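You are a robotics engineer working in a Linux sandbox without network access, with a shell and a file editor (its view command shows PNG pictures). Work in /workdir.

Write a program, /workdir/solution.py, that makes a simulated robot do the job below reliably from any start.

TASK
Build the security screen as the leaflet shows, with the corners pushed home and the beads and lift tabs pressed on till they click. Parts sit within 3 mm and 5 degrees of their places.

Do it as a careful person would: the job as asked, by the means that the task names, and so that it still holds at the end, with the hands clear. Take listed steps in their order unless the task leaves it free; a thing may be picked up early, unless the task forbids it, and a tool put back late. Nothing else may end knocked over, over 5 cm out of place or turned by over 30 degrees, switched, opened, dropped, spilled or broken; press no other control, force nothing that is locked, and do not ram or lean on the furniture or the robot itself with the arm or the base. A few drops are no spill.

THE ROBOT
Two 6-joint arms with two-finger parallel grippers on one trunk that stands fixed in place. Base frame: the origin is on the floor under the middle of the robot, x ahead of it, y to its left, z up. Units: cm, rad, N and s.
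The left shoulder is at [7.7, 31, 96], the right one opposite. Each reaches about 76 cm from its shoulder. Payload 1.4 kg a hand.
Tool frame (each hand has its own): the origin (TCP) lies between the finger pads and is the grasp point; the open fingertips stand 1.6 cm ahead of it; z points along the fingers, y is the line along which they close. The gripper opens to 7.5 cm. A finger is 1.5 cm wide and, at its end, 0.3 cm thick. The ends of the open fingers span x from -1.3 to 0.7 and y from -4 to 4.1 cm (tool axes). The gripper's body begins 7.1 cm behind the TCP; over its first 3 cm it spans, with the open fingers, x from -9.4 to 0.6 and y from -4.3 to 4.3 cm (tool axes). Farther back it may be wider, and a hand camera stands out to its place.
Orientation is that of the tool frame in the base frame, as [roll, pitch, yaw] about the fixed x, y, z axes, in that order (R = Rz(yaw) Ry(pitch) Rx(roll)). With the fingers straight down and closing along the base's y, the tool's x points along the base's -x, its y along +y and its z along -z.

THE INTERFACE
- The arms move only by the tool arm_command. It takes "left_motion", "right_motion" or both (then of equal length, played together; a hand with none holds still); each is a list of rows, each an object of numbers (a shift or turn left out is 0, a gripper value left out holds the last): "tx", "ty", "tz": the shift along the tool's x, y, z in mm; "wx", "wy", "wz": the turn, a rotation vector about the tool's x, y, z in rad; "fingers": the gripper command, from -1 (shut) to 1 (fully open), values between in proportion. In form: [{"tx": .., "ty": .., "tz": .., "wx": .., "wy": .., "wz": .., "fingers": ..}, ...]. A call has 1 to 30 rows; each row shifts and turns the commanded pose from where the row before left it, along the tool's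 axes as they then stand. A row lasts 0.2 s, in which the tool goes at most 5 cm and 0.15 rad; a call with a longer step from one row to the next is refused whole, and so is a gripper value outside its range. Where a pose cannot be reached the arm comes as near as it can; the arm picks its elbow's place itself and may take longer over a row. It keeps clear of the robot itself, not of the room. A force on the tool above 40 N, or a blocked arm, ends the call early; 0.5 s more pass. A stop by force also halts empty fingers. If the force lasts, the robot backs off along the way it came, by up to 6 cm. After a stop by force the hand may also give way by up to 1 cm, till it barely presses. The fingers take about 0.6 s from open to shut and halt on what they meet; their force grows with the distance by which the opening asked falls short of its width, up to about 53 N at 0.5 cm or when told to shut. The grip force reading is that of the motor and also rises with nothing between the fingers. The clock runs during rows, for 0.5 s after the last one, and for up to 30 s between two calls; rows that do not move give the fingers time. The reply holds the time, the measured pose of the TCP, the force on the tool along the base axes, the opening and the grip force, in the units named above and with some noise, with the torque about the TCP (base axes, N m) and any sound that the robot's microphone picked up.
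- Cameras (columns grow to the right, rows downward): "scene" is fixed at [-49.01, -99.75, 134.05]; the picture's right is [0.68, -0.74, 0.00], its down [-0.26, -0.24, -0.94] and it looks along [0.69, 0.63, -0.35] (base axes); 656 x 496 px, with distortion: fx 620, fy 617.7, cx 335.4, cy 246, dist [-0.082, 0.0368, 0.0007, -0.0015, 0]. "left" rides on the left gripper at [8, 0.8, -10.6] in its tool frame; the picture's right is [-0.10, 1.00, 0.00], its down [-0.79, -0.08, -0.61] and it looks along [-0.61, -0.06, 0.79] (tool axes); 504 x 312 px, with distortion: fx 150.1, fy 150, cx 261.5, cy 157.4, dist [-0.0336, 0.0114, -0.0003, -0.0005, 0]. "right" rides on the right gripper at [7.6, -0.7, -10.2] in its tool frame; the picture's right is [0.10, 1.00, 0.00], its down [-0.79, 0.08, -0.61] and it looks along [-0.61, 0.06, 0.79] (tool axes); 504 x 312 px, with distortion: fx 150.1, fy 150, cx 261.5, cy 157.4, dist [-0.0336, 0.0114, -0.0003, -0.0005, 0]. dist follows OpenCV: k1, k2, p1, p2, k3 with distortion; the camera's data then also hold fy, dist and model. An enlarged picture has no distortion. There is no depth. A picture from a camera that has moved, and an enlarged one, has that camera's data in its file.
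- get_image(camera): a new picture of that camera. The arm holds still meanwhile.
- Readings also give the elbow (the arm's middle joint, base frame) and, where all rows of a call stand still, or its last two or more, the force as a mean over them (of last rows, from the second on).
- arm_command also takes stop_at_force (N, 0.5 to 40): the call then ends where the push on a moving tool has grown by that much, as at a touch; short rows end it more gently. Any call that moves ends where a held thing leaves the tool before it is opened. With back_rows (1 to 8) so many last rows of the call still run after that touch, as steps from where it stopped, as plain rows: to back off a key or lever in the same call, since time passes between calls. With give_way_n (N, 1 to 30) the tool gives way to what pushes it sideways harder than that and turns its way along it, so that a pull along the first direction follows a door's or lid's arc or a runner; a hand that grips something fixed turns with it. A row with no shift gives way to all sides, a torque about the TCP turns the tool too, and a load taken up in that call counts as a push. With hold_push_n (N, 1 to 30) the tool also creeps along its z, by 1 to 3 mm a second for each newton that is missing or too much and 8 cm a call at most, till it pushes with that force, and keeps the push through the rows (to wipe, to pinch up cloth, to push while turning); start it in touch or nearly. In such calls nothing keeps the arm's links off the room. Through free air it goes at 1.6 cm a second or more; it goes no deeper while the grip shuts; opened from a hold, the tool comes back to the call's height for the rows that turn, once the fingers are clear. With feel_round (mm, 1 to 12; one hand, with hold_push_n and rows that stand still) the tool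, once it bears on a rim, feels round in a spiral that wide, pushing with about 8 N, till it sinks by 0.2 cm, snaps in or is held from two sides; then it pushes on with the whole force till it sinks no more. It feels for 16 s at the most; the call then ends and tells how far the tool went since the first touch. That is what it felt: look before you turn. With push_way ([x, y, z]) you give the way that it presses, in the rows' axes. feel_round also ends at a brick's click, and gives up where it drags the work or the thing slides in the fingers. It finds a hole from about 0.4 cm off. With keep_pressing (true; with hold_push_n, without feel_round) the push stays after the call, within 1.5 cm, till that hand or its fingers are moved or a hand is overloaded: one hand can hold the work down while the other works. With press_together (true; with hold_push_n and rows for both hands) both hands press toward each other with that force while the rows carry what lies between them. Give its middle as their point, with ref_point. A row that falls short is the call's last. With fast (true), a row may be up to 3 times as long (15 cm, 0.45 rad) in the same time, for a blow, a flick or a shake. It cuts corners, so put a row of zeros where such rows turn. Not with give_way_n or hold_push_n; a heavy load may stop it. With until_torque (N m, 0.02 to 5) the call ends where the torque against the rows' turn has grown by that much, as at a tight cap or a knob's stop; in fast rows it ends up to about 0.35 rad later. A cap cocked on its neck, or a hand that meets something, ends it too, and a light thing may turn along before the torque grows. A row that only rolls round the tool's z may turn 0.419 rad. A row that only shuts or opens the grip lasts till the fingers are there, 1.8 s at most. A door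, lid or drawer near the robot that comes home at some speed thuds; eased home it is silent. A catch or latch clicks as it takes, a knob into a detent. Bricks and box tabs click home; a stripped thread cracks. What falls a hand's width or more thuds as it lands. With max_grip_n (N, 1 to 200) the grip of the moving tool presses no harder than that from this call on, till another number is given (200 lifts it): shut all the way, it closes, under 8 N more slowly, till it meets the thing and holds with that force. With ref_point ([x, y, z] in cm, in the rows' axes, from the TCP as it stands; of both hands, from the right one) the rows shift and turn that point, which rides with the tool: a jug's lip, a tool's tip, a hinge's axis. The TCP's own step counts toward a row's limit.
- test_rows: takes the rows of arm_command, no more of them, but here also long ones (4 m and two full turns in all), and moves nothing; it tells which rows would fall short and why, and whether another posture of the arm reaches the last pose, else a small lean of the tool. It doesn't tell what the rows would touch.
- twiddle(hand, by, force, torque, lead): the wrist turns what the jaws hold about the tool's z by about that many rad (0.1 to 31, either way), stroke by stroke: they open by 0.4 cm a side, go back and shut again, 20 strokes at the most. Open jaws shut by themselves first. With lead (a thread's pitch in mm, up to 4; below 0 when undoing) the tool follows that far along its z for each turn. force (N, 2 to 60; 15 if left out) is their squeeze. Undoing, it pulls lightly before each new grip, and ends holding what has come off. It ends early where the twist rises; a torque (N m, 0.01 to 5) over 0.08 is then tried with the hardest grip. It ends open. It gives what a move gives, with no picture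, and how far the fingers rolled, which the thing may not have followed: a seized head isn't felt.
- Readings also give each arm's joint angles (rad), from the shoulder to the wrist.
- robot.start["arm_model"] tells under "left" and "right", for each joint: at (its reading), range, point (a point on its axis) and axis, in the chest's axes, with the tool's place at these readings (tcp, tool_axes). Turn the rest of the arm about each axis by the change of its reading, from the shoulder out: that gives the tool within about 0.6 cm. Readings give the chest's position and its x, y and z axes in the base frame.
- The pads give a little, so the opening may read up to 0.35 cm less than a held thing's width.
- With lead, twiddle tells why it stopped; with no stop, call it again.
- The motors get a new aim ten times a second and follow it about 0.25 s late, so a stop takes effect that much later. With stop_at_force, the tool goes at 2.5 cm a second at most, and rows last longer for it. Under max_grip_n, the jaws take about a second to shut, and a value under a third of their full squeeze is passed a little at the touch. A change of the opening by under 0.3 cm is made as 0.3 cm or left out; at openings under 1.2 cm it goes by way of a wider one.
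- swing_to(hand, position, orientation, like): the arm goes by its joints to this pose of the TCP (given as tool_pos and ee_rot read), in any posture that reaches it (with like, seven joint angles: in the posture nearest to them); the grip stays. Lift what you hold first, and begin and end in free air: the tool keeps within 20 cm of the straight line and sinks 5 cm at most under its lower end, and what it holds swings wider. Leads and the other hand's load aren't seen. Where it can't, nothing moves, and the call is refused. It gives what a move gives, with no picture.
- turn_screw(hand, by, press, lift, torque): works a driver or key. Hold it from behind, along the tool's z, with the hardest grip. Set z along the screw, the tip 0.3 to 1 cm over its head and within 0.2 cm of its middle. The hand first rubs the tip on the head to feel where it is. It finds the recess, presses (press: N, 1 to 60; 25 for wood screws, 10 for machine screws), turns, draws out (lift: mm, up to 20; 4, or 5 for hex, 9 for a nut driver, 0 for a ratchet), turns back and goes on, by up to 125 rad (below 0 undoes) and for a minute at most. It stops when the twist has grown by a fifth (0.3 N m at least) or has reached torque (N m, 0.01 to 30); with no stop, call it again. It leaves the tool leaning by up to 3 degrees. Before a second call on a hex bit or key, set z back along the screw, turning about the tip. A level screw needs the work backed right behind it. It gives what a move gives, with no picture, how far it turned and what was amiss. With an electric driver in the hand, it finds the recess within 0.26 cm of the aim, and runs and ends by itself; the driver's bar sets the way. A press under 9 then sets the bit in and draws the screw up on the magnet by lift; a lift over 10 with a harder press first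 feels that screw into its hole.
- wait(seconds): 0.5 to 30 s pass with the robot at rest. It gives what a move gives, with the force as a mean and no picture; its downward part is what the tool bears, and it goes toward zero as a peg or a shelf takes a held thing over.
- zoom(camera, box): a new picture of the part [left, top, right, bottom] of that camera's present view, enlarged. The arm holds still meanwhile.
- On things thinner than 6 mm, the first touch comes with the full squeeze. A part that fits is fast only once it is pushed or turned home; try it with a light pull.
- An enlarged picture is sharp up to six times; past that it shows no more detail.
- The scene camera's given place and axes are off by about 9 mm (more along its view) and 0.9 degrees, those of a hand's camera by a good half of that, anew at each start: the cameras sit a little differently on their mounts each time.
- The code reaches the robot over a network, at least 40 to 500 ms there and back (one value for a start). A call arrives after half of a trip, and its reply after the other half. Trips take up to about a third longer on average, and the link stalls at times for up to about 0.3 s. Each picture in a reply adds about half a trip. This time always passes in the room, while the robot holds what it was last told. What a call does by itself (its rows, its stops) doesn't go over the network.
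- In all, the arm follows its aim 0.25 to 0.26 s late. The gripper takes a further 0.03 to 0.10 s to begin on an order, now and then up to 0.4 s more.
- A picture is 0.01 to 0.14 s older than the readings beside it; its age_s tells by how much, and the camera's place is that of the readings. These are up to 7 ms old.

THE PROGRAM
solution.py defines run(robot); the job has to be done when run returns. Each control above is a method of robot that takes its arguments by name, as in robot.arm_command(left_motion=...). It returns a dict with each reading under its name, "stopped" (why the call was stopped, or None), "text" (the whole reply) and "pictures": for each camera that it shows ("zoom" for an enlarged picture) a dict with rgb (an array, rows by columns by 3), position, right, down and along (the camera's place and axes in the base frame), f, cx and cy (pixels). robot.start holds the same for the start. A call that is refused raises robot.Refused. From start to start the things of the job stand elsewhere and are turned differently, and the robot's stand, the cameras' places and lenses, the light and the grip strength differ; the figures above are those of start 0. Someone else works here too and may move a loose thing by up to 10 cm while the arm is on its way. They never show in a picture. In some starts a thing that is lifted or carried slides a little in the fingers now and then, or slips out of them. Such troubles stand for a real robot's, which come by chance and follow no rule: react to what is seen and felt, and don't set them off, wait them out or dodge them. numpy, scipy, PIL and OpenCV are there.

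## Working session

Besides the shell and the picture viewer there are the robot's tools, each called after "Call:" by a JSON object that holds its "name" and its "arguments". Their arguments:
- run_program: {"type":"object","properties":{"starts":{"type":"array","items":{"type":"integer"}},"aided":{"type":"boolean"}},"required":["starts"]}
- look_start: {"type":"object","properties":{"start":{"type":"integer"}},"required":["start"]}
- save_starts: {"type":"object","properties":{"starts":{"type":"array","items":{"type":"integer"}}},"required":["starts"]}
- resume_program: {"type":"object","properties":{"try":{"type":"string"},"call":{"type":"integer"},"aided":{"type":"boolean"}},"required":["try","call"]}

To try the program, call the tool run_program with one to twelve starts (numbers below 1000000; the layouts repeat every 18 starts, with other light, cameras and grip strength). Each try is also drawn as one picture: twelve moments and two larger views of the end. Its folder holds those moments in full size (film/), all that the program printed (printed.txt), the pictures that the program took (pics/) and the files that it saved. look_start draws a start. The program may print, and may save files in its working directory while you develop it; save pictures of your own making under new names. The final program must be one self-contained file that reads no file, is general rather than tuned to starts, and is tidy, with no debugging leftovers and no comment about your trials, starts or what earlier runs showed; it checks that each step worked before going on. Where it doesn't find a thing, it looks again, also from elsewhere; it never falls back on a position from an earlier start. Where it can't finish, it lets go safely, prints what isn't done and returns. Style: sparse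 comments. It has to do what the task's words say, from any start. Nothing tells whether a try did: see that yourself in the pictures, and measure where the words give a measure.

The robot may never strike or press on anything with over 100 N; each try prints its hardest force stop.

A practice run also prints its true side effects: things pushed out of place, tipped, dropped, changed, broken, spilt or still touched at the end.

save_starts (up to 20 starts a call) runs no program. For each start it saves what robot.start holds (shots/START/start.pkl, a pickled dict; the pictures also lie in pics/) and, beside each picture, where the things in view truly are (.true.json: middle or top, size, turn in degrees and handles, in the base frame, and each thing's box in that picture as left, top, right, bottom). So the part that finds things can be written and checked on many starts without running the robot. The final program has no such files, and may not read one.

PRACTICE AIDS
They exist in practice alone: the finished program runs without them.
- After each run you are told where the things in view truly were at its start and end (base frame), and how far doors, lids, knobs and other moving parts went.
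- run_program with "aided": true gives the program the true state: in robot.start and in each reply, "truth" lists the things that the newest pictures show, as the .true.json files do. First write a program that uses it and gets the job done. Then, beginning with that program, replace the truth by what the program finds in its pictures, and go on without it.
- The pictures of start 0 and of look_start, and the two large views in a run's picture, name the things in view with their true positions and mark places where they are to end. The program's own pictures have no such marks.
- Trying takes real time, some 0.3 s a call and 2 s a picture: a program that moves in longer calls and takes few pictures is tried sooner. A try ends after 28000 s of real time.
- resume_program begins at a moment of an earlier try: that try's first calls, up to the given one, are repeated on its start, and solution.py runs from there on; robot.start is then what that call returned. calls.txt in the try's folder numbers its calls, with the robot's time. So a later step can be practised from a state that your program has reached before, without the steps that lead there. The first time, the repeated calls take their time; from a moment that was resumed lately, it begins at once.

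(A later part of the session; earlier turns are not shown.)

```bash
cd /workdir && cat src/a_math.py src/b_kin.py src/c_shapes.py
```

```text
import itertools
from collections import namedtuple

import cv2
import numpy as np
from scipy import ndimage
from scipy.spatial import ConvexHull, cKDTree
from scipy.spatial.distance import cdist
from scipy.spatial.transform import Rotation

PI = np.pi
DEG = PI / 180
UP = np.array([0.0, 0.0, 1.0])


# ---------------------------------------------------------------- poses

def rot(vector):
    return cv2.Rodrigues(np.asarray(vector, float))[0]


def rotvec(matrix):
    return Rotation.from_matrix(matrix[:3, :3]).as_rotvec()


def pose(position=(0, 0, 0), rotation=None):
    T = np.eye(4)
    T[:3, 3] = position
    if rotation is not None:
        T[:3, :3] = rotation
    return T


def flat(x, y, yaw, z=0.0):
    return pose((x, y, z), rot((0, 0, yaw)))


def inv(T):
    return pose(-T[:3, :3].T @ T[:3, 3], T[:3, :3].T)


def apply(T, points):
    return np.asarray(points, float) @ T[:3, :3].T + T[:3, 3]


def yaw_of(T):
    return np.arctan2(T[1, 0], T[0, 0])


def wrap(angle):
    return (angle + PI) % (2 * PI) - PI


def norm(vector):
    return np.linalg.norm(vector, axis=-1)


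def unit(vector):
    vector = np.asarray(vector, float)
    return vector / (norm(vector)[..., None] + 1e-12)


def grid(xs, ys, z=0.0):
    return np.stack(np.meshgrid(np.arange(*xs), np.arange(*ys), z, indexing="ij"), -1).reshape(-1, 3)


def shifted(T, shift):
    return pose(T[:3, 3] + shift, T[:3, :3])


def nudged(T, step):
    """T shifted by step[:3] and turned about its own origin by step[3:], in base axes."""
    return pose(T[:3, 3] + step[:3], rot(step[3:]) @ T[:3, :3])


def between(A, B):
    """The step for which nudged(A, step) is B."""
    return np.r_[B[:3, 3] - A[:3, 3], rotvec(B[:3, :3] @ A[:3, :3].T)]


# ---------------------------------------------------------------- kinematics

class Chain:
    """Closed-form kinematics. Joints: base yaw, three pitches, wrist swing, tool roll."""

    def __init__(self, model, chest):
        R, t, points, axes = np.eye(3), np.zeros(3), [], []
        used = [i for i, axis in enumerate(model["axis"]) if norm(np.array(axis)) > 0.5]
        for i in used:
            axis, point = unit(model["axis"][i]), np.array(model["point"][i])
            points.append(R @ point + t + chest)
            axes.append(R @ axis)
            back = rot(-model["at"][i] * axis)
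            t, R = t + R @ (point - back @ point), R @ back
        tool_axes = R @ np.array(model["tool_axes"]).T
        self.base = np.r_[points[0][:2], points[1][2]]
        self.shoulder = points[1][0] - points[0][0]
        self.upper = points[2][2] - points[1][2]
        fore = points[3] - points[2]
        self.fore, self.crook = np.hypot(fore[0], fore[2]), np.arctan2(fore[0], fore[2])
        self.neck = points[4][2] - points[3][2]
        self.wrist = tool_axes.T @ (points[3] + self.neck * UP - (R @ model["tcp"] + t + chest))
        self.sign = np.sign([axes[0][2], axes[1][1], axes[2][1], axes[3][1], axes[4][0], axes[5] @ tool_axes[:, 2]])
        self.zero = np.array([0, 0, 0, 0, np.arctan2(-tool_axes[1, 2], tool_axes[2, 2]), 0])
        self.used = used
        ends = np.array(model["range"])[used] * self.sign[:, None] + self.zero[:, None]
        self.low, self.high = ends.min(1), ends.max(1)
        self.low[2] = 0.1 - self.crook

    def from_reading(self, angles):
        return np.array(angles)[self.used] * self.sign + self.zero

    def frames(self, q):
        """Points on the six joint axes, the axes, and the tool's pose."""
        out, side = np.array([np.cos(q[0]), np.sin(q[0]), 0]), np.array([-np.sin(q[0]), np.cos(q[0]), 0])
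        points = [self.base, self.base + self.shoulder * out]
        pitch = q[1] + q[2] + q[3]
        for length, angle in ((self.upper, q[1]), (self.fore, q[1] + q[2] + self.crook), (self.neck, pitch)):
            points.append(points[-1] + length * (np.sin(angle) * out + np.cos(angle) * UP))
        neck = rot(q[0] * UP) @ rot((0, pitch, 0))
        R = neck @ rot((q[4], 0, 0)) @ rot(q[5] * UP)
        axes = np.array([UP, side, side, side, neck[:, 0], R[:, 2]])
        return np.array(points + points[-1:]), axes, pose(points[-1] - R @ self.wrist, R)

    def forward(self, q):
        return self.frames(q)[2]

    def jacobian(self, q):
        points, axes, T = self.frames(q)
        return np.vstack([np.cross(axes, T[:3, 3] - points).T, axes.T])

    def inverse(self, T):
        """Joint angles for one pose or a stack of poses, and the angle left to the nearest limit."""
        R = T[..., :3, :3]
        w = T[..., :3, 3] + R @ self.wrist - self.base
        yaw = np.arctan2(w[..., 1], w[..., 0])
        c, s = np.cos(yaw)[..., None], np.sin(yaw)[..., None]
        out, side, up = c * R[..., 0, :] + s * R[..., 1, :], c * R[..., 1, :] - s * R[..., 0, :], R[..., 2, :]
        swing = -np.arcsin(np.clip(side[..., 2], -1, 1))
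        pitch = np.arctan2(out[..., 2], up[..., 2]) % (2 * PI)
        roll = np.arctan2(side[..., 0], side[..., 1])
        r = np.hypot(w[..., 0], w[..., 1]) - self.shoulder - self.neck * np.sin(pitch)
        z = w[..., 2] - self.neck * np.cos(pitch)
        cosine = (r * r + z * z - self.upper ** 2 - self.fore ** 2) / (2 * self.upper * self.fore)
        bend = np.arccos(np.clip(cosine, -1, 1))
        lift = np.arctan2(r, z) - np.arctan2(self.fore * np.sin(bend), self.upper + self.fore * np.cos(bend))
        elbow = bend - self.crook
        q = np.stack([yaw, lift, elbow, pitch - lift - elbow, swing, roll], -1)
        room = np.minimum(q - self.low, self.high - q).min(-1)
        return q, room - np.maximum(cosine - 1, 0)


# ---------------------------------------------------------------- shapes (cm)

class Solid:
    """A convex piece: its corners, face planes and sharp edges."""

    def __init__(self, points, sharp=True):
        points = np.array(points, float)
        hull = ConvexHull(points)
        self.points = points[hull.vertices]
        self.planes = np.unique(hull.equations.round(6) + 0.0, axis=0)
        on = np.abs(self.points @ self.planes[:, :3].T + self.planes[:, 3]) < 1e-4
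        pairs = itertools.combinations(range(len(self.points)), 2) if sharp else ()
        self.edges = [self.points[[i, j]] for i, j in pairs if (on[i] & on[j]).sum() > 1]

    def gap(self, points):
        return (points @ self.planes[:, :3].T + self.planes[:, 3]).max(-1)

    def entry(self, eye, rays, grow=0.0):
        """How far along each ray it enters the piece; inf for a miss."""
        rate = rays @ self.planes[:, :3].T + 1e-12
        at = (grow - self.planes[:, :3] @ eye - self.planes[:, 3]) / rate
        near = np.where(rate < 0, at, 0).max(1)
        far = np.where(rate > 0, at, np.inf).min(1)
        return np.where(near < far, near, np.inf)


class Shape:
    """A union of convex pieces, with the creases of its surface as straight segments."""

    def __init__(self, *solids):
        self.solids = solids
        self.points = np.vstack([s.points for s in solids])
        self.middle = (self.points.min(0) + self.points.max(0)) / 2
        edges = []
        turn = (np.arange(24) + 0.5) * PI / 12
        for a, b in (edge for s in solids for edge in s.edges):
            n = max(2, int(round(norm(b - a) / 0.05)))
            across = np.linalg.svd((b - a)[None])[2][1:]
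            ring = 0.01 * np.c_[np.cos(turn), np.sin(turn)] @ across
            along = a + (b - a) * ((np.arange(n) + 0.5) / n)[:, None]
            filled = (self.gap(along[:, None] + ring) < 0).mean(1)
            for run in ndimage.find_objects(ndimage.label((abs(filled - 0.5) > 0.05) & (filled < 0.95))[0]):
                ends = a + (b - a) * np.array([[run[0].start], [run[0].stop]]) / n
                if not any(norm(ends.mean(0) - e.mean(0)) < 0.02 for e in edges):
                    edges.append(ends)
        self.edges = np.array(edges).reshape(-1, 2, 3)
        dots = np.vstack([self.points] + [np.linspace(a, b, int(norm(b - a)) + 2) for s in solids for a, b in s.edges])
        self.dots = dots[np.unique(np.floor(dots / 0.7), axis=0, return_index=True)[1]]

    def gap(self, points):
        return np.min([s.gap(points) for s in self.solids], axis=0)


def box(xs, ys, zs, sharp=True):
    return Solid(list(itertools.product(xs, ys, zs)), sharp)


def plate(xs, ys, height):
    """A low box, whose lower edges are lost in its shadow."""
    solid = box(xs, ys, (0, height))
    solid.edges = [edge for edge in solid.edges if edge[:, 2].min() > 0]
    return solid


def peg(x, y, radius, low, high):
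    ring = [(x + radius * np.cos(a), y + radius * np.sin(a)) for a in np.arange(8) * PI / 4]
    return Solid([(*p, z) for p in ring for z in (low, high)], sharp=False)


LONG, SHORT, TUBE, HEIGHT, FLANGE, LEDGE = 21.6, 14.6, 2.0, 1.4, 1.2, 0.25
SHOULDER, TANG, STUD = 2.2, 2.2, 6.0


def rail_shape(length, studs=()):
    """Origin under the tube's middle, x along it, the flange towards +y."""
    xs = (-length / 2, length / 2)
    walls = [box(xs, ys, (0, HEIGHT)) for ys in ((-1, -0.82), (0.82, 1))]
    walls += [box(xs, (-1, 1), zs) for zs in ((0, 0.18), (HEIGHT - 0.18, HEIGHT))]
    core = box((xs[0] + 2.4, xs[1] - 2.4), (-1, 1), (0, HEIGHT), False)
    return Shape(*walls, core, plate(xs, (1, 1 + FLANGE), LEDGE), *[peg(x, 0, 0.25, HEIGHT, 1.9) for x in studs])


def corner_shape():
    """Origin under the crossing of the tubes' axes, tangs along +x and +y."""
    tang = [(x, y * (0.78 - cut), 0.7 + z * (0.48 - cut)) for y in (-1, 1) for z in (-1, 1)
            for x, cut in ((SHOULDER, 0), (SHOULDER + TANG - 0.2, 0), (SHOULDER + TANG, 0.18))]
    return Shape(box((-1, SHOULDER), (-1, 1), (0, HEIGHT)), box((-1, 1), (1, SHOULDER), (0, HEIGHT)),
                 plate((1, SHOULDER), (1, SHOULDER), LEDGE), Solid(tang), Solid(np.array(tang)[:, [1, 0, 2]]))


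def bead_shape(length):
    section = [(a * y, 0.6 + b * z) for y, z in ((0.55, 0.5), (0.45, 0.6)) for a in (-1, 1) for b in (-1, 1)]
    return Shape(Solid([(x, *p) for x in (-length / 2, length / 2) for p in section]))


def tab_shape():
    """Origin at the mouth of the hole for the stud, the fin up and along x."""
    xs, ys = (-1.4, 1.4), (-0.8, 0.8)
    foot = [box(*sides, (0, 0.6)) for s in (-1, 1) for sides in (((0.29 * s, 1.4 * s), ys), (xs, (0.29 * s, 0.8 * s)))]
    return Shape(*foot, box(xs, ys, (0.6, 1.0)), box(xs, (-0.17, 0.17), (1.0, 2.0)))


SHAPES = {
    "studded rail": rail_shape(LONG, (-STUD, STUD)),
    "top rail": rail_shape(LONG),
    "short rail": rail_shape(SHORT),
    "corner": corner_shape(),
    "short bead": bead_shape(16.8),
    "black bead": bead_shape(21.4),
    "brown bead": bead_shape(21.4),
    "tab": tab_shape(),
    "fence": Shape(plate((-9.5, 9.5), (-1.1, 1.1), 0.4), *[peg(x, 0, 0.35, 0.4, 0.6) for x in (-7.5, 0, 7.5)]),
    "stand": Shape(box((-7, 7), (-2.8, 2.8), (0, 3.2))),
    "leaflet": Shape(Solid([(x, y, z) for y in (-21, 21) for x, z in ((0, 0), (9.65, 26.5), (19.3, 0))])),
    "mesh": Shape(box((-11.85, 11.85), (-8.35, 8.35), (0, 0.2))),
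}


def finger_shape(side, spare=0.0):
    """In tool axes, with the pad at y = 0."""
    levels = [(TIP + spare, 0.0, 0.27, -0.57), (-1.1, 0.02, 0.75, -2.85), (-4.7, 0.3, 2.23, -5.9), (-7.1, 0.3, 2.25, -9.5)]
    return Shape(*[Solid([(x, side * y, z) for z, inner, outer, back in pair for y in (inner - spare, outer + spare)
                          for x in (0.57 + spare, back - spare)], sharp=not spare) for pair in zip(levels, levels[1:])])


TIP = 1.6
FINGERS = {side: finger_shape(side) for side in (-1, 1)}
FINGER_COVERS = {side: finger_shape(side, 0.1) for side in (-1, 1)}
PALM = Shape(box((-9.8, 1.0), (-5, 5), (-9.6, -6.9), False), box((-7.8, -1), (-3.4, 3.4), (-27, -9), False))
CAMERA_BOOM = Shape(box((-1, 11), (-2.5, 2.5), (-14, -9.5), False))
```

```bash
cd /workdir && cat src/d_edges.py src/e_hand.py
```

```text
# ---------------------------------------------------------------- matching shapes to pictures

TABLE, WHITE, GREY, BLACK, BROWN, BLUE, WOOD, MESH, PAPER, UNKNOWN = range(10)
PAINT = {"studded rail": WHITE, "top rail": WHITE, "short rail": WHITE, "corner": GREY, "short bead": BLACK,
         "black bead": BLACK, "brown bead": BROWN, "tab": BLUE, "fence": WOOD, "stand": WOOD, "mesh": MESH,
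         "leaflet": PAPER, "finger": BLACK}
OPPONENT = np.array([[1 / 3, 1 / 3, 1 / 3], [1, -1, 0], [0, -1, 1]], np.float32)
NOMINAL = np.log(np.array([(70, 100, 75), (190, 190, 170), (85, 88, 85), (28, 28, 28), (110, 60, 30), (30, 65, 130),
                           (170, 125, 60), (58, 63, 62), (150, 140, 105), (70, 100, 75)]) + 8.0) @ OPPONENT.T


class Body:
    """A shape placed relative to its parent: the room (None) or a hand. Its riders go along when it is moved."""

    def __init__(self, name, rel, shape=None, parent=None):
        self.name, self.rel, self.parent = name, rel, parent
        self.shape = shape or SHAPES[name]
        self.paint = PAINT.get(name, UNKNOWN)
        self.slot, self.riders = None, []

    @property
    def T(self):
        return self.rel if self.parent is None else self.parent.T @ self.rel

    @property
    def group(self):
        return [self] + self.riders

    @property
    def points(self):
        return apply(self.T, self.shape.points)

    @property
    def middle(self):
        return apply(self.T, self.shape.middle)


class Picture:
    def __init__(self, data):
        rgb = cv2.GaussianBlur(data["rgb"].astype(np.float32), (0, 0), 0.6)
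        self.rgb = rgb
        self.f, self.centre = data["f"], np.array([data["cx"], data["cy"]])
        self.size = np.array(rgb.shape[1::-1])
        u, _, v = np.linalg.svd(np.c_[data["right"], data["down"], data["along"]])
        self.given = pose(data["position"], u @ v)

    def pixels(self, local):
        return local[..., :2] / np.maximum(local[..., 2:], 0.1) * self.f + self.centre

    def rays(self, pixels):
        xy = (pixels - self.centre) / self.f
        return np.concatenate([xy, np.ones(xy.shape[:-1] + (1,))], -1)

    def shows(self, pixels, margin=0):
        return ((pixels >= margin) & (pixels <= self.size - 1 - margin)).all(-1)

    def sample(self, pixels, image=None):
        grid = pixels.reshape(len(pixels), -1, 2).astype(np.float32)
        values = cv2.remap(self.rgb if image is None else image, grid, None, cv2.INTER_LINEAR,
                           borderMode=cv2.BORDER_REPLICATE)
        return values.reshape(pixels.shape[:-1] + (-1,))

    def tones(self, rgb):
        return np.log(rgb + 8) @ OPPONENT.T


def trace(camera, rays, bodies, grow=0.0):
    """Depth and index of the first body on each ray (camera axes, unit depth); index -1 for none."""
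    depth, first = np.full(len(rays), np.inf), np.full(len(rays), -1)
    for index, body in enumerate(bodies):
        seen = inv(camera) @ body.T
        eye = inv(seen)[:3, 3]
        for solid in body.shape.solids:
            local = apply(seen, solid.points)
            if local[:, 2].max() <= 0:
                continue
            near = slice(None)
            if local[:, 2].min() > 0.1:
                xy = local[:, :2] / local[:, 2:]
                (x0, y0), (x1, y1) = xy.min(0), xy.max(0)
                near = np.flatnonzero((rays[:, 0] > x0) & (rays[:, 0] < x1) & (rays[:, 1] > y0) & (rays[:, 1] < y1))
                if not len(near):
                    continue
            entry = solid.entry(eye, rays[near] @ seen[:3, :3], grow)
            first[near] = np.where(entry < depth[near], index, first[near])
            depth[near] = np.minimum(entry, depth[near])
    return depth, first


def segments(picture, camera, bodies, length=14):
    """The bodies' edges cut into pieces of about that many pixels: ends (body, camera axes), body and edge."""
    own, local, owner, edge = [], [], [], []
    for index, body in enumerate(bodies):
        seen = inv(camera) @ body.T
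        edges = body.shape.edges
        ends = apply(seen, edges)
        span = norm(edges[:, 1] - edges[:, 0]) * picture.f / np.maximum(ends[..., 2].mean(1), 8)
        span = np.minimum(span, norm(np.diff(picture.pixels(ends), axis=1)[:, 0]))
        count = np.ceil(span / length).astype(int)
        which = np.repeat(np.arange(len(edges)), count)
        step = np.arange(len(which)) - (np.cumsum(count) - count)[which]
        share = (step[:, None] + [0.1, 0.9]) / count[which, None]
        own.append(edges[which, :1] + share[..., None] * (edges[which, 1:] - edges[which, :1]))
        local.append(apply(seen, own[-1]))
        owner.append(np.full(len(which), index))
        edge.append(which + 200 * index)
    return [np.concatenate(column) for column in (own, local, owner, edge)]


class Matches:
    """The pieces of edge that a picture should show, and the places across them where it does show one."""

    def __init__(self, picture, camera, bodies, screens):
        self.picture, self.bodies = picture, bodies
        own, local, owner, edge = segments(picture, camera, bodies)
        pixels = picture.pixels(local)
        length = norm(pixels[:, 1] - pixels[:, 0])
        keep = np.flatnonzero((local[..., 2] > 3).all(1) & picture.shows(pixels, 3).all(1) & (length > 3))
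        depth, _ = trace(camera, picture.rays(pixels[keep]).reshape(-1, 3), bodies + screens, -0.01)
        keep = keep[(depth.reshape(-1, 2) > local[keep, :, 2]).all(1)]
        normal = unit((pixels[keep, 1] - pixels[keep, 0])[:, ::-1] * [1, -1])
        beside = pixels[keep].mean(1)[:, None] + normal[:, None] * np.array([[-1.5], [1.5]])
        _, first = trace(camera, picture.rays(beside).reshape(-1, 3), bodies + screens)
        paints = np.array([b.paint for b in bodies + screens] + [TABLE])[first].reshape(-1, 2)
        known = (paints != UNKNOWN).all(1)
        keep, self.normal, self.paints = keep[known], normal[known], paints[known]
        self.point, self.owner, self.ends = own[keep].mean(1), owner[keep], pixels[keep]
        lattice = (self.paints == MESH).any(1) & (picture.f > 10 * local[keep, 0, 2])
        self.outline = (self.paints[:, 0] != self.paints[:, 1]) & ~lattice
        self.weight = np.minimum(length[keep] / 11, 1) / (1 + np.bincount(edge[keep])[edge[keep]] / 4)
        self.place = self.trust = np.zeros((len(keep), 1))

    def search(self, reach):
        if not len(self.point):
            return self
        offsets = np.arange(-reach - 3, reach + 4)
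        line = self.ends[:, :1] + np.linspace(0, 1, 7)[:, None] * (self.ends[:, 1:] - self.ends[:, :1])
        profile = self.picture.sample(line[:, :, None] + offsets[:, None] * self.normal[:, None, None]).mean(1)
        slope = norm(profile[:, 2:] - profile[:, :-2]) / 2
        before, peak, after = slope[:, 1:-3], slope[:, 2:-2], slope[:, 3:-1]
        shift = np.clip((before - after) / np.minimum(2 * (before + after - 2 * peak), -1e-6), -0.5, 0.5)
        tones = self.picture.tones(profile)
        change = (tones[:, 5:-1] - tones[:, 1:-5]) * [1, 2, 2]
        strength = norm(change) ** 2
        trust = ((peak >= before) & (peak > after)) * strength / (strength + 0.04)
        expected = (NOMINAL[self.paints[:, 1]] - NOMINAL[self.paints[:, 0]]) * [1, 2, 2]
        agree = np.clip(0.3 + (unit(change) * unit(expected)[:, None]).sum(-1), 0.01, 1)
        trust *= np.where(self.outline[:, None], agree, 0.3)
        best = np.argsort(-trust, axis=1)[:, :5]
        self.trust = np.take_along_axis(trust, best, 1)
        middle = (self.ends.mean(1) * self.normal).sum(1)
        self.place = np.take_along_axis(offsets[3:-3] + shift, best, 1) + middle[:, None]
        return self

    def project(self, camera):
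        """Updates the points' places in the base frame, the pixels gained per cm there, and the pixels off."""
        poses = np.array([b.T for b in self.bodies])[self.owner]
        self.world = np.einsum("nij,nj->ni", poses[:, :3, :3], self.point) + poses[:, :3, 3]
        local = apply(inv(camera), self.world)
        self.off = self.place - (self.picture.pixels(local) * self.normal).sum(1)[:, None]
        gain = np.c_[self.normal, -(self.normal * local[:, :2]).sum(1) / local[:, 2]] * self.picture.f / local[:, 2:]
        self.gain = gain @ camera[:3, :3].T
        self.floor = np.hypot(0.9, 0.025 * norm(gain))
        return self

    def twist_gain(self, T):
        return np.c_[self.gain, np.cross(self.world - T[:3, 3], self.gain)]

    def residuals(self, blur):
        """Pixels off, and the support (0 to 1) that the picture gives to each piece within that blur."""
        chance = self.trust * np.exp(-0.5 * (self.off / blur[:, None]) ** 2)
        chance *= (self.outline | (blur < 2.5 * self.floor))[:, None]
        total = chance.sum(1)
        return (chance * self.off).sum(1) / (total + 1e-9), total / (total + 0.1)


# ---------------------------------------------------------------- one arm

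TOP = 74.0
OPEN = 7.5
ROW_KEYS = ("tx", "ty", "tz", "wx", "wy", "wz")

# What separates an arm's readings from its true pose, and how large each part may be.
OFFSET, SAG, STRETCH, BASE, TOOL, MOUNT, SLACK = (slice(a, b) for a, b in (
    (0, 6), (6, 10), (10, 16), (16, 19), (19, 22), (22, 28), (28, 34)))
ARM_SPREAD = np.r_[0.012, [0.05] * 5, 0.002, 0.003, 0.007, 0.007, [0.004] * 6, 0.3, 0.3, 0.6, [0.1] * 3,
                   0.4, 0.4, 1.2, [0.006] * 3, [0.07] * 3, [0.003] * 3]
MID_POSTURE = np.array([0, 0.8, 1.3, 1.0, 0, 0])
STIFFNESS = np.array([8000, 8000, 8000, 1000, 1000, 1000])  # N cm per rad
FRICTION = np.array([0.15, 0.42, 0.33, 0.42, 0.27, 0.24]) * DEG  # how far a moving joint trails its command
FLEX = 0.07  # the links' unread bending, as a share of the joints' give


class Failed(Exception):
    pass


class Hand:
    def __init__(self, robot, side):
        self.robot, self.side = robot, side
        self.chain = Chain(robot.start["arm_model"][side], np.array(robot.start["chest position"]))
        self.out = np.sign(self.chain.base[1])
        self.error = np.zeros(len(ARM_SPREAD))
        self.mount = np.eye(4)
        self.covers = [Body("cover", np.eye(4), FINGER_COVERS[s], self) for s in (-1, 1)]
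        self.palm = Body("palm", np.eye(4), PALM, self)
        self.boom = Body("boom", np.eye(4), CAMERA_BOOM, self)
        self.held = self.slot = None
        self.clicks, self.bend, self.lead, self.out_of_step = 0, np.zeros(6), np.zeros(6), True
        self.take_reading(robot.start)
        self.mount = inv(self.read) @ Picture(robot.start["pictures"][side]).given
        self.update()
        self.command, self.looked_from = self.read, self.q

    def take_reading(self, reply):
        turn = Rotation.from_euler("xyz", reply[self.side + "_ee_rot"]).as_matrix()
        self.read = pose(reply[self.side + "_tool_pos"], turn)
        self.q = self.chain.from_reading(reply[self.side + "_joint angles"])
        self.width = reply[self.side + "_width"]
        for sign, cover in zip((-1, 1), self.covers):
            cover.rel = pose((0, sign * self.width / 2, 0))
        self.update()

    def joint_errors(self, q):
        points, axes, T = self.chain.frames(q)
        centres = np.vstack([(points[1:4] + points[2:5]) / 2, points[4] + 6 * T[:3, 2]])
        weights = np.array([0.144, 0.096, 0.046, 0.108])
        load = np.array([np.cross(UP, weights[min(j - 1, 3):] @ (centres[min(j - 1, 3):] - points[j])) @ axes[j]
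                         for j in range(1, 5)])
        return self.error[OFFSET] + np.r_[0, self.error[SAG] * load, 0] + self.error[STRETCH] * (q - MID_POSTURE)

    def update(self):
        """Works out the true poses of tool and camera from the readings."""
        self.true_q = self.q + self.joint_errors(self.q) - self.bend
        T = nudged(self.chain.forward(self.true_q), between(self.chain.forward(self.q), self.read))
        self.T = nudged(shifted(T, self.error[BASE]) @ pose(self.error[TOOL]), self.error[SLACK])
        self.camera = self.T @ self.mount @ nudged(np.eye(4), self.error[MOUNT])

    def sensitivity(self):
        """How tool and camera shift and turn with each of the arm's errors."""
        kept, T, camera = self.error, self.T, self.camera
        columns = []
        for step in np.eye(len(kept)) * 1e-4:
            self.error = kept + step
            self.update()
            columns.append(np.r_[between(T, self.T), between(camera, self.camera)] / 1e-4)
        self.error = kept
        self.update()
        return np.split(np.array(columns).T, 2)

    def reading_for(self, T):
        T = shifted(nudged(T, -self.error[SLACK]) @ pose(-self.error[TOOL]), -self.error[BASE])
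        q = self.chain.inverse(T)[0]
        return self.chain.forward(q - self.joint_errors(q - self.error[OFFSET]))

    def joints(self, T):
        """True joint angles for true poses, and the angle left to the nearest limit."""
        T = np.array(T)
        T[..., :3, 3] -= self.error[BASE]
        q, room = self.chain.inverse(T)
        motor = q - self.error[OFFSET]
        return q, np.minimum(room + 0.03, np.minimum(motor - self.chain.low, self.chain.high - motor).min(-1))

    def rows(self, commands, width=None):
        rows = []
        for command in commands:
            step, self.command = inv(self.command) @ command, command
            rows.append(dict(zip(ROW_KEYS, map(float, np.r_[10 * step[:3, 3], rotvec(step)]))))
            if width is not None:
                rows[-1]["fingers"] = float(np.clip(2 * width / OPEN - 1, -1, 1))
        return rows

    def send(self, commands, width=None, **options):
        angles, room = self.chain.inverse(np.array([self.command, *commands]))
        if room[1:].min() < 0.01:
            angles = angles.clip(self.chain.low + 0.01, self.chain.high - 0.01)
            commands = self.paced([self.chain.forward(q) for q in angles[1:]], 4.8)
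        for step in np.diff(angles, axis=0):
            self.lead = np.clip(self.lead + step, -FRICTION, FRICTION)
        for start in range(0, len(commands), 30):
            motion = {self.side + "_motion": self.rows(commands[start:start + 30], width)}
            reply = self.robot.arm_command(**motion, **options)
            self.take_reading(reply)
            self.clicks += "click" in reply["text"]
            if reply["stopped"] or self.side + " hand out of reach" in reply["text"]:
                self.command, self.bend, self.out_of_step = self.read, np.zeros(6), True
                self.update()
                raise Failed("the %s arm was stopped" % self.side)

    def catch_up(self):
        """The commanded pose is never read out; it shows in where the tool hangs in free air."""
        shown = self.chain.forward(self.chain.inverse(self.read)[0] + self.lead)
        self.command = nudged(self.command, between(self.command, shown) * (1 if self.out_of_step else 0.4))
        self.out_of_step = False

    def paced(self, targets, pace, turn=0.145):
        commands = [self.command]
        for target in targets:
            last, step = commands[-1], between(commands[-1], target)
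            count = int(max(norm(step[:3]) / pace, norm(step[3:]) / turn)) + 1
            commands += [nudged(last, step * k / count) for k in range(1, count + 1)]
        return commands[1:]

    def ramp(self, command, pace=1.5):
        self.send(self.paced([command], pace, 0.1))

    def follow(self, path, pace, width=None):
        self.send(self.paced([self.reading_for(T) for T in path], pace), width)

    def line(self, T, pace=1.5):
        self.bend = np.zeros(6)
        now, goal = self.chain.inverse(np.array([self.read, self.reading_for(T)]))[0]
        self.ramp(self.chain.forward(goal + np.clip(goal - now, -FRICTION, FRICTION)), pace)

    def glide(self, T, pace=0.8):
        """Goes on in the same direction, with the lead that the command already has."""
        self.ramp(nudged(self.command, between(self.T, T)), pace)

    def settle(self, T, within=0.05, tries=5, at=(0, 0, 0)):
        """Leads the command past T until the joints' friction has let that point of the tool get there."""
        point = pose(at)
        for _ in range(tries):
            miss = between(self.T @ point, T @ point)
            if norm(miss[:3]) < within and norm(miss[3:]) < max(within / 8, 0.006) or norm(self.push) > 5:
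                break
            aim = nudged(self.command @ point, 0.85 * miss) @ inv(point)
            now, goal = self.chain.inverse(np.array([self.command, aim]))[0]
            slack = FRICTION * np.sign(goal - now) - self.lead
            self.ramp(self.chain.forward(goal + slack * np.minimum(2 * abs(goal - now) / FRICTION, 0.55)))
        return norm(between(self.T @ point, T @ point)[:3])

    def bear_down(self, force, depth):
        """Lowers the tool until it rests on something with about that force, by that depth at most."""
        start, free = self.T[2, 3], max(self.push[2], -1.5)
        for _ in range(int(depth / 0.15) + 8):
            if self.push[2] < min(free, -0.8) - force or self.T[2, 3] < start - depth:
                break
            self.ramp(shifted(self.command, -0.15 * UP))

    def compliance(self, q):
        """How far each joint gives to a force at the fingertips."""
        points, axes, T = self.chain.frames(q)
        return np.cross(axes, apply(T, (0, 0, 1.1)) - points) / STIFFNESS[:, None]

    @property
    def push(self):
        """The force with which the fingertips press, told by how far the joints trail their command."""
        lag = self.chain.inverse(self.command)[0] - self.q
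        return np.linalg.lstsq(self.compliance(self.true_q), lag, rcond=None)[0]

    def strength(self, T, way):
        """The force that can be asked along that way at T before a joint's command meets its limit."""
        q = self.chain.inverse(self.reading_for(T))[0]
        give = self.compliance(q) @ way
        return np.min(np.where(give > 0, self.chain.high - 0.04 - q, q - self.chain.low - 0.04) / (abs(give) + 1e-9))

    def press(self, T, force):
        """Winds the joints up so that the tool, resting at T, presses with that force and stays upright."""
        q = self.chain.inverse(self.reading_for(T))[0]
        force = unit(force) * np.clip(self.strength(T, unit(force)), 0, norm(force))
        give = self.compliance(self.true_q) @ force
        start = self.chain.inverse(self.command)[0]
        count = int(norm((q + give - start) * [40, 40, 30, 20, 20, 10]) / 1.0) + 1
        self.bend = FLEX * give
        self.send([self.chain.forward(angles) for angles in np.linspace(start, q + give, count + 1)[1:]])

    def set_width(self, width, force=200):
        self.send([self.command], width, max_grip_n=force)
        for _ in range(4):
            before = self.width
            if abs(before - width) < 0.15:
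                break
            self.send([self.command])
            if abs(before - self.width) < 0.05:
                break
```

```bash
cd /workdir && cat src/g_plan.py src/h_grips.py src/i_handle.py
```

```text
# ---------------------------------------------------------------- moving without touching

# Balls (x, y, z, radius) in tool axes that cover the hand, and dots on one finger.
HAND_BALLS = np.array([(x, y, -8.2, 1.9) for x in (-8.4, -5.7, -3, -0.3) for y in (-3.1, 0, 3.1)]
                      + [(-4.4, 0, z, 3.6) for z in (-11.5, -14.5, -17.5)] + [(-8.6, 0, -10.5, 2.2)]
                      + [(x, 0, -12, 1.6) for x in (0.5, 3, 5.5)] + [(8.7, 0, -11.6, 2.9)])
FINGER_DOTS = np.array([(x, y, z, radius) for z, outer, back, count, radius in (
    (1.6, 0.27, -0.57, 3, 0), (1.0, 0.38, -1.1, 3, 0), (0.3, 0.5, -1.7, 4, 0), (-1.1, 0.75, -2.9, 4, 0.1),
    (-3, 1.5, -4.5, 4, 0.3), (-4.7, 2.2, -6.2, 4, 0.4), (-6.2, 2.2, -9.5, 5, 0.5))
    for x in np.linspace(back, 0.57, count) for y in (0, outer)])
DROOP = 0.15  # how far the mesh may hang down from the fingers
ROBOT = Body("robot", np.eye(4), Shape(box((-9, 16.8), (-47, 47), (78.5, 85.5), False),
                                       box((-9, 3), (-5, 5), (85, 190), False)))


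def facing(heading, tilt=0.0, lean=0.0):
    """Fingers down with the camera on the side opposite to heading; tilt swings the tips towards heading."""
    return rot(heading * UP) @ rot((lean, 0, 0)) @ rot((0, PI - tilt, 0))


def carry(T, dots):
    world = np.einsum("nij,kj->nki", T[:, :3, :3], dots[:, :3]) + T[:, None, :3, 3]
    return np.concatenate([world, np.tile(dots[:, 3:], (len(T), 1, 1))], -1)


def finger_dots(width):
    return np.vstack([(FINGER_DOTS + [0, width / 2, 0, 0]) * [1, side, 1, 1] for side in (-1, 1)])


def arm_balls(hand, q, T):
    chain = hand.chain
    out = np.c_[np.cos(q[:, 0]), np.sin(q[:, 0]), np.zeros(len(q))]

    def towards(angle):
        return np.sin(angle)[:, None] * out + np.cos(angle)[:, None] * UP

    shoulder = chain.base + chain.shoulder * out
    elbow = shoulder + chain.upper * towards(q[:, 1])
    wrist = elbow + chain.fore * towards(q[:, 1] + q[:, 2] + chain.crook)
    pitch = q[:, 1:4].sum(1)
    motor = wrist + chain.neck * towards(pitch) + 6.3 * towards(pitch - PI / 2)
    centres = [*np.linspace(shoulder, elbow, 5), *np.linspace(elbow, wrist, 6)[1:], motor]
    links = np.concatenate([np.stack(centres, 1), np.full((len(q), len(centres), 1), 4.8)], -1)
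    return np.concatenate([links, carry(T, HAND_BALLS)], 1)


def gap_to(balls, bodies, horizon=4.0):
    """For each set of balls, the least distance to the bodies (up to horizon)."""
    flat_balls = balls.reshape(-1, 4)
    gaps = np.full(len(flat_balls), horizon)
    low, high = (flat_balls[:, :3] + sign * (flat_balls[:, 3:] + horizon) for sign in (-1, 1))
    for body in bodies:
        points = body.points
        near = np.flatnonzero(low[:, 2] < points[:, 2].max())
        near = near[((low[near] < points.max(0)) & (high[near] > points.min(0))).all(1)]
        if len(near):
            gap = body.shape.gap(apply(inv(body.T), flat_balls[near, :3])) - flat_balls[near, 3]
            standing = body.name in ("mesh", "leaflet") and np.ptp(points[:, 2]) > 8
            gaps[near] = np.minimum(gaps[near], gap - 0.8 * standing)
    return gaps.reshape(balls.shape[:2]).min(1)


class Planner:
    def __init__(self, world):
        self.world = world
        self.random = np.random.default_rng(0)

    def load_dots(self, body, rel):
        """Dots, in tool axes, on a body and its riders when it is held at rel."""
        back = rel @ inv(body.T)
        dots = np.vstack([apply(back @ b.T, b.shape.dots) for b in body.group])
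        return np.c_[dots, DROOP * norm(dots) * (body.name == "mesh")]

    def clearance(self, hand, T, width, ignore=(), load=None, partner=True):
        """For each pose, the least distance of arm, fingers and load to anything else; negative out of reach."""
        T = np.array(T).reshape(-1, 4, 4)
        q, room = hand.joints(T)
        result, fine = np.full(len(T), -9.0), room > 0.02
        if not fine.any():
            return result
        q, T = q[fine], T[fine]
        dots = finger_dots(width) if load is None else np.vstack([finger_dots(width), load])
        arm = arm_balls(hand, q, T)
        balls = np.concatenate([arm[:, 3:], carry(T, dots)], 1)
        bodies = [b for b in self.world.bodies if b not in ignore and b.parent is not hand]
        height = balls[..., 2] - np.where(balls[..., 3] > 0, balls[..., 3], -0.4) - TOP
        gaps = np.minimum(gap_to(balls, bodies + [ROBOT]), height.min(1))
        theirs = arm[:, :4]
        gaps = np.minimum(gaps, (norm(arm[:, 11:, None, :3] - theirs[:, None, :, :3]) - 8).min((1, 2)))
        if partner:
            other = self.world.other(hand)
            tips = np.array([(x, s * other.width / 2, z, r) for s in (-1, 1) for x, z, r in ((0, 0, 1.8), (-2, -4, 3.5))])
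            theirs = np.vstack([arm_balls(other, other.true_q[None], other.T[None])[0], carry(other.T[None], tips)[0]])
            mine = np.concatenate([arm[:, 3:], carry(T, dots[::5])], 1)
            square = (mine[..., :3] ** 2).sum(-1)[..., None] + (theirs[:, :3] ** 2).sum(-1) - 2 * mine[..., :3] @ theirs[:, :3].T
            gaps = np.minimum(gaps, (np.sqrt(np.abs(square)) - mine[..., 3:] - theirs[:, 3]).min((1, 2)) - 1)
        result[fine] = gaps
        return result

    def coordinates(self, hand, T):
        """A pose as base yaw, wrist radius, fingertip height, hand pitch, swing and roll."""
        q = hand.chain.inverse(T)[0]
        radius = norm((apply(T, hand.chain.wrist) - hand.chain.base)[:2])
        return np.array([q[0], radius, T[2, 3], q[1:4].sum(), q[4], q[5]])

    def sweep(self, hand, knots):
        pieces = []
        for a, b in zip(knots, knots[1:]):
            count = int(norm((b - a) * [50, 1, 1, 25, 20, 14]) / 1.2) + 1
            pieces.append(np.linspace(a, b, count + 1)[1:])
        u = np.vstack(pieces)
        T = np.tile(np.eye(4), (len(u), 1, 1))
        T[:, :3, :3] = (Rotation.from_euler("ZYX", u[:, [0, 3, 4]]) * Rotation.from_euler("Z", u[:, 5:])).as_matrix()
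        wrist = hand.chain.base[:2] + u[:, 1:2] * np.c_[np.cos(u[:, 0]), np.sin(u[:, 0])]
        T[:, :2, 3] = wrist - (T[:, :3, :3] @ hand.chain.wrist)[:, :2]
        T[:, 2, 3] = u[:, 2]
        return T

    def route(self, hand, goal, width, partner=True):
        load = self.load_dots(hand.held, hand.held.rel) if hand.held else None
        ends = self.clearance(hand, [hand.T, goal], width, load=load, partner=partner)
        if ends[1] < 0:
            return None
        a, b = self.coordinates(hand, hand.T), self.coordinates(hand, goal)
        for attempt in range(160):
            spread = np.array([0.3, 9, 9, 0.4, 0.3, 0.5]) * min(1.5, attempt / 25)
            vias = [a + (b - a) * share + spread * self.random.normal(size=6) * [1, 1, 0, 1, 1, 1]
                    + [0, 0, spread[2] * self.random.uniform(0.5, 2.5), -spread[3] / 2, 0, 0]
                    for share in ((0.5,), (0.1, 0.9))[attempt % 2]]
            path = self.sweep(hand, [a, *vias, b])
            index = np.arange(len(path))
            wanted = np.minimum(1.5, np.minimum(ends[0] + 0.15 * index, ends[1] + 0.15 * index[::-1]) - 0.25)
            wanted[2:] = np.maximum(wanted[2:], -1 + 0.15 * index[2:]).clip(max=np.maximum(wanted[2:], 0))
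            if hand.joints(path[2:])[1].min(initial=1) > 0.02 and all(
                    (self.clearance(hand, path[k::3], width, load=load, partner=partner) >= wanted[k::3]).all()
                    for k in range(min(3, len(path)))):
                return path
        return None

    def travel(self, hand, goal, width=None, alone=False):
        """Moves through free air; the other arm makes way if it has to."""
        self.world.age()
        if hand.out_of_step:
            hand.catch_up()
        widest = max(hand.width, width or 0)
        path = self.route(hand, goal, widest)
        other = self.world.other(hand)
        if path is None and not other.held and not alone:
            self.park(other)
            path = self.route(hand, goal, widest)
        if path is None:
            raise Failed("no free way for the %s arm" % hand.side)
        hand.follow([*path[2:-2:3], goal], 4.8, width)
        hand.catch_up()

    def rest(self, hand):
        heading = 0.6 * hand.out
        return pose(hand.chain.base + rot(heading * UP) @ (24, 0, 5), facing(heading, 0.25))

    def park(self, hand):
        if norm(hand.T[:3, 3] - self.rest(hand)[:3, 3]) > 3:
            self.travel(hand, self.rest(hand), alone=True)

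    def vantage(self, hand, points, shun=(), face=UP):
        """Moves to where the camera has a clear view of those points, away from the shunned camera places."""
        world, points = self.world, np.array(points)
        centre, lens = points.mean(0), inv(hand.T) @ hand.camera
        bearing = np.arctan2(*(centre - hand.chain.base)[1::-1])
        blinds = world.named("mesh", "leaflet") + world.screens(hand)[2:4] + world.screens(hand)[5:]
        choices = []
        for turn, slant, distance, aside in itertools.product(
                (0, -0.5, 0.5, -1.1, 1.1, -1.6, 1.6), (0.1, 0.35, 0.6, 0.85), (19, 24, 30, 38, 48), (0.15, 0.35)):
            R = facing(bearing + turn, slant - aside)
            eye = centre - distance * facing(bearing + turn, slant)[:, 2]
            T = pose(eye - R @ lens[:3, 3], R)
            local = apply(inv(T @ lens), points)
            rays = local / np.maximum(local[:, 2:], 1)
            seen = (abs(rays[:, 0]) < 1.3) & (rays[:, 1] > -0.95) & (rays[:, 1] < -0.08 + 1.2 * (abs(rays[:, 0]) - 0.45).clip(0))
            cost = 0.012 * distance - 1.2 * unit(eye - centre) @ face + 0.05 * abs(turn) + sum(norm(eye - place) < 12 for place in shun)
            choices.append((cost - 2 * seen.mean(), cost, T, rays, local[:, 2], seen))
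        load = self.load_dots(hand.held, hand.held.rel) if hand.held else None
        poses = np.array([choice[2] for choice in choices])
        free = (self.clearance(hand, poses, OPEN, load=load, partner=bool(world.other(hand).held)) > 2) & (poses[:, 2, 3] > TOP + 6)
        best = sorted((choice for choice, fine in zip(choices, free) if fine), key=lambda choice: choice[0])[:40]
        best.sort(key=lambda c: c[1] - 2 * (c[5] & (trace(c[2] @ lens, c[3], blinds) > c[4] - 1)).mean())
        for choice in best[:4]:
            if self.route(hand, choice[2], OPEN, bool(world.other(hand).held)) is not None:
                return self.travel(hand, choice[2], None if hand.held else OPEN)
        raise Failed("the %s camera gets no view" % hand.side)


# ---------------------------------------------------------------- grips

X_AXIS, Y_AXIS = np.eye(3)[:2]
RAILS = ("studded rail", "top rail", "short rail")
BEADS = ("short bead", "black bead", "brown bead")
FIXTURES = ("fence", "stand", "leaflet")
TILTS = np.array([-25, -15, -7, 0, 7, 14, 21, 28, 35, 41]) * DEG
HOVER = 3.5
CLEAR = 0.2


class Grip:
    """A tool pose, relative to a body, at which the jaws close on it."""

    def __init__(self, rel, width, cost):
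        self.rel, self.width, self.cost = rel, width, cost
        self.opening = width + 1.4


def tips_at(point, rotation, height):
    """The tool pose that has the fingertips round that point, their lowest corner at that height."""
    ends = np.array([(x, y, TIP) for x in (-0.57, 0.57) for y in (-0.27, 0.27)]) @ rotation.T
    position = point - rotation @ (0, 0, TIP - 0.4)
    position[2] = TOP + height - ends[:, 2].min()
    return pose(position, rotation)


def grips_at(body, middle, axis, width, height, cost=0.0, tilts=TILTS):
    """Grips that close along an axis of a lying body."""
    across, back = body.T[:3, :3] @ axis, inv(body.T)
    headings = np.arctan2(across[1], across[0]) + np.array([-PI / 2, PI / 2])
    return [Grip(back @ tips_at(apply(body.T, middle), facing(heading, tilt), height), width, cost + 2 * tilt ** 2)
            for heading in headings for tilt in tilts]


def corner_grips(corner, axis):
    """Between the end of the tang along that axis and the face behind it."""
    return grips_at(corner, 1.7 * axis, axis, 5.4, 0.2)


def rail_grips(rail, place, cost=0.0):
    return [grip for height, extra in ((LEDGE + 0.17, 0), (0.65, 1.5))
            for grip in grips_at(rail, (place, 0, 0), Y_AXIS, TUBE, height, cost + extra)]


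def all_grips(body):
    if body.name == "corner":
        return (corner_grips(body, X_AXIS) + grips_at(body, (3.3, 0, 0), Y_AXIS, 1.56, 0.2, 3)
                + corner_grips(body, Y_AXIS) + grips_at(body, (0, 3.3, 0), X_AXIS, 1.56, 0.2, 3))
    if body.name == "tab":
        return grips_at(body, (0, 0, 0.6), X_AXIS, 2.8, 0.25)
    grips = []
    for place in (body.shape.points[:, 0].max() - 1.3) * np.array([0, -0.3, 0.3, -0.65, 0.65, -1, 1]):
        cost = 0.04 * place ** 2
        grips += rail_grips(body, place, cost) if body.name in RAILS else grips_at(body, (place, 0, 0), Y_AXIS, 1.1, 0.25, cost)
    return grips


# ---------------------------------------------------------------- taking things up and laying them down

def around(point, radius=4.0):
    return np.asarray(point) + radius * np.array([(1, 0, 0), (-1, 0, 0), (0, 1, 0), (0, -1, 0)])


def raised(T, height=HOVER):
    T = np.array(T)
    T[..., 2, 3] += height
    return T


class Handler(Planner):
    @property
    def bench(self):
        """Axes at the fence's middle: x away from the robot, y along the fence."""
        fence = self.world.named("fence")[0].T
        return fence @ flat(0, 0, PI / 2 * np.sign(fence[0, 1]))

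    def footprint(self, body, T=None):
        return self.load_dots(body, body.T if T is None else T)[:, :2]

    def in_the_way(self, dots, margin, ignore=()):
        """The groups that lie within that margin of those places on the table."""
        tree = cKDTree(dots[:, :2])
        return [b for b in self.world.bodies if b.parent is None and b not in ignore
                and tree.query(self.footprint(b))[0].min() < margin]

    def fitting(self, body, grips):
        """The grips in which only the pads touch the body's group."""
        group, keep = body.group, []
        for grip in grips:
            dots = np.vstack([HAND_BALLS, finger_dots(grip.width + 0.3)])
            if gap_to(carry((body.T @ grip.rel)[None], dots), group, 0.5)[0] > 0.1:
                keep.append(grip)
        return keep

    def usable(self, hand, grips, T, ignore):
        """The grips that the hand can have, and rise from, with their body at T."""
        keep = []
        for opening in {grip.opening for grip in grips}:
            alike = [grip for grip in grips if grip.opening == opening]
            poses = T @ np.array([grip.rel for grip in alike])
            gaps = [self.clearance(hand, raised(poses, z), opening, ignore, partner=False) for z in (0, HOVER)]
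            keep += [grip for grip, low, high in zip(alike, *gaps) if low > CLEAR and high > 0.6]
        return keep

    def effort(self, hand, grips, poses):
        """For each pose of the body and each grip, its cost, which grows towards the joints' limits."""
        room = hand.joints(np.reshape(poses, (-1, 1, 4, 4)) @ np.array([grip.rel for grip in grips]))[1]
        return np.where(room > 0.04, 0.12 / np.maximum(room, 0.04), np.inf) + [grip.cost / 2 for grip in grips]

    def best_way(self, body, hand, grips, goals, ignore=()):
        """The cost, grip and goal with which the hand best brings the body to one of the goals."""
        group = body.group
        grips = self.usable(hand, grips, body.T, group + list(ignore))
        ways = [(np.inf, None, None)]
        for goal in goals:
            for grip in self.usable(hand, grips, goal, group + list(ignore)):
                ways.append((self.effort(hand, [grip], [body.T, goal]).sum(), grip, goal))
        return min(ways, key=lambda way: way[0])

    def free_places(self, body, upright=None, keep_off=None, count=1500):
        """Poses in which the body would lie clear of all else, and what each costs."""
        base = body.T if upright is None else upright
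        dots = self.footprint(body, base)
        centre = dots.mean(0)
        spots = apply(self.bench, self.random.uniform((-9, -50, 0), (28, 58, 0), (count, 3)))
        turns = self.random.uniform(-PI, PI, count) * self.random.choice([0.2, 1], count)
        moves = np.array([flat(x, y, turn) @ pose((*-centre, 0)) for (x, y, _), turn in zip(spots, turns)])
        dots = dots[np.unique(np.floor(dots / 1.2), axis=0, return_index=True)[1]]
        placed = carry(moves, np.c_[dots, np.full(len(dots), TOP)])
        local = apply(inv(self.bench), placed)
        fine = (local[..., 0].min(1) > -10) & (abs(local[..., 1]).max(1) < 59) & (placed[..., 0].min(1) > 23)
        cost = 0.02 * norm(spots[:, :2] - centre)
        for other in self.world.bodies:
            if other.parent is None and other is not body:
                gap = cKDTree(self.footprint(other)).query(placed[..., :2], distance_upper_bound=12)[0].min(1)
                fine &= gap > (7 if other.name in ("mesh", "leaflet") else 2.6)
                cost += 3 / (gap + 0.1) ** 2
        if keep_off is not None:
            fine &= cKDTree(keep_off[:, :2]).query(placed[..., :2])[0].min(1) > 3.8
        cost += 6 * (cKDTree(self.reserved[:, :2]).query(placed[..., :2])[0].min(1) < 3.8)
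        return (moves @ base)[fine], cost[fine]

    def relay(self, body, wanted, keep_off=None):
        """Lays the body somewhere free, if possible where one of the wanted (hand, grips) can take it."""
        poses, cost = self.free_places(body, keep_off=keep_off)
        group, grips = body.group, self.fitting(body, all_grips(body))
        onward = np.min([self.effort(hand, some, poses).min(1) for hand, some in wanted], axis=0)
        central = 12 + 0.3 * norm(apply(inv(self.bench), poses[:, :3, 3])[:, :2])
        choices = []
        for hand in self.world.hands:
            now = self.usable(hand, grips, body.T, group)
            if now:
                total = cost + np.minimum(onward, central)
                total += (self.effort(hand, now, poses) + self.effort(hand, now, body.T)).min(1)
                choices += [(total[i], i, hand, now) for i in np.argsort(total)[:25] if total[i] < np.inf]
        fallback = None
        for _, i, hand, now in sorted(choices, key=lambda choice: choice[0]):
            grip = self.best_way(body, hand, now, [poses[i]])[1]
            if grip and (onward[i] > central[i] or any(self.usable(h, some, poses[i], group) for h, some in wanted)):
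                fallback = hand, grip, poses[i]
                break
            fallback = fallback or grip and (hand, grip, poses[i])
        if not fallback:
            return self.uncover(body, grips)
        hand, grip, goal = fallback
        self.pick(hand, body, grip)
        self.put(hand, goal)

    def uncover(self, body, grips):
        raise Failed("the %s can't be gripped where it lies" % body.name)

    def take(self, body, goals, grips=None, hands=None, ignore=()):
        """Gets the body into a hand that can bring it to one of the goals, by way of the table if need be."""
        group = body.group
        grips = self.fitting(body, grips or all_grips(body))
        hands = hands or self.world.hands
        for _ in range(4):
            (_, grip, goal), hand = min(((self.best_way(body, h, grips, goals, ignore), h) for h in hands),
                                        key=lambda way: way[0][0])
            if grip:
                self.pick(hand, body, grip)
                return hand, goal
            wanted = [(h, self.usable(h, grips, goal, group + list(ignore))) for h in hands for goal in goals]
            wanted = [(h, some) for h, some in wanted if some]
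            if not wanted:
                break
            self.relay(body, wanted, self.footprint(body, goals[0]))
        raise Failed("no grip brings the %s to its place" % body.name)

    def clear(self, dots, ignore=()):
        """Moves loose parts off those places."""
        for _ in range(10):
            loose = [b for b in self.in_the_way(dots, 2.6, ignore) if b.name not in FIXTURES + ("mesh",)]
            if not loose:
                return
            body = min(loose, key=lambda b: b.middle[0])
            self.relay(body, [(self.world.left, self.fitting(body, all_grips(body)))], dots)
        raise Failed("the work place can't be cleared")

    def inspect(self, hand, bodies, *subjects, wide=True):
        """Looks, and makes sure that those bodies are where they are taken to be."""
        world, known, lost = self.world, [body.rel for body in bodies], []
        world.look(hand, *subjects, wide=wide)
        for body, before in zip(bodies, known):
            lying = body.name != "mesh" and (body.parent is None or body.points[:, 2].min() < TOP + 0.6)
            for spread in (0.3, 0.9, 0.3, 0):
                score, amount, _ = world.agreement(hand, world.pictures, [body])
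                steady = norm(between(before, body.rel) * [1, 1, 1, 4, 4, 4]) < 0.25
                if amount < 2 or not spread or steady and score > 0.55:
                    break
                before = body.rel
                world.refit(hand, [body], spread, lying)
            if score < 0.35 and amount >= 2:
                lost.append(body)
        for body in lost:
            world.forget(body)
        if lost:
            raise Failed("the %s is not where it was" % lost[0].name)

    def pick(self, hand, body, grip, lift=HOVER):
        self.travel(hand, raised(body.T @ grip.rel), grip.opening)
        self.world.doubt(body.group, 0.25, 0.025)
        self.inspect(hand, [body], around(apply(body.T @ grip.rel, (0, 0, 1)), 5))
        T = body.T @ grip.rel
        hand.line(raised(T, 2))
        hand.settle(raised(T, 2), 0.25, 2)
        hand.glide(raised(T, 0.05))
        if hand.settle(T, 0.1, 4) > 0.35:
            raise Failed("the fingers met something at the %s" % body.name)
        self.close_on(hand, body, grip.width)
        self.world.look(hand, around(apply(hand.T, (0, 0, 1)), 6), wide=False)
        if lift:
            hand.line(raised(hand.T, lift), 1.0)

    def close_on(self, hand, body, width):
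        hand.set_width(0)
        if not -0.4 < hand.width - width < 0.2:
            hand.set_width(width + 1.4)
            raise Failed("the fingers missed the %s" % body.name)
        self.world.hold(hand, body)
        hand.grip_width = hand.width

    def bring(self, hand, goal, height=HOVER, others=()):
        """Carries the held body to above that pose, and sees how it sits in the fingers there."""
        body = hand.held
        self.travel(hand, raised(goal @ inv(body.rel), height))
        if abs(hand.width - hand.grip_width) > 0.3:
            raise Failed("the %s slipped from the fingers" % body.name)
        self.world.doubt(body.group, 0.08, 0.01, lying=False)
        self.inspect(hand, [body, *others], np.vstack([around(apply(hand.T, (0, 0, 1)) - z * UP, 6) for z in (0, height)]))

    def lower(self, hand, goal, within=0.12):
        T = goal @ inv(hand.held.rel)
        hand.line(raised(T, 1.8))
        hand.glide(raised(T, 0.05))
        if hand.settle(T, within, 4) > 0.6:
            raise Failed("the %s met something on its way down" % hand.held.name)

    def release(self, hand, level=TOP, spare=1.4, others=()):
        body = hand.held
        hand.set_width(hand.width + spare)
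        self.world.let_go(hand, level)
        hand.line(raised(hand.T), 1.2)
        self.inspect(hand, [body, *others], around(hand.T[:3, 3] - (HOVER + 1) * UP, 6))

    def put(self, hand, goal, slide=(0, 0, 0)):
        """Lays the held body down and slides it the last of the way."""
        start = shifted(goal, -np.array(slide))
        self.bring(hand, start)
        self.lower(hand, start)
        if any(slide):
            hand.line(goal @ inv(hand.held.rel), 0.3)
            hand.settle(goal @ inv(hand.held.rel), 0.08, 2)
        self.release(hand)
```

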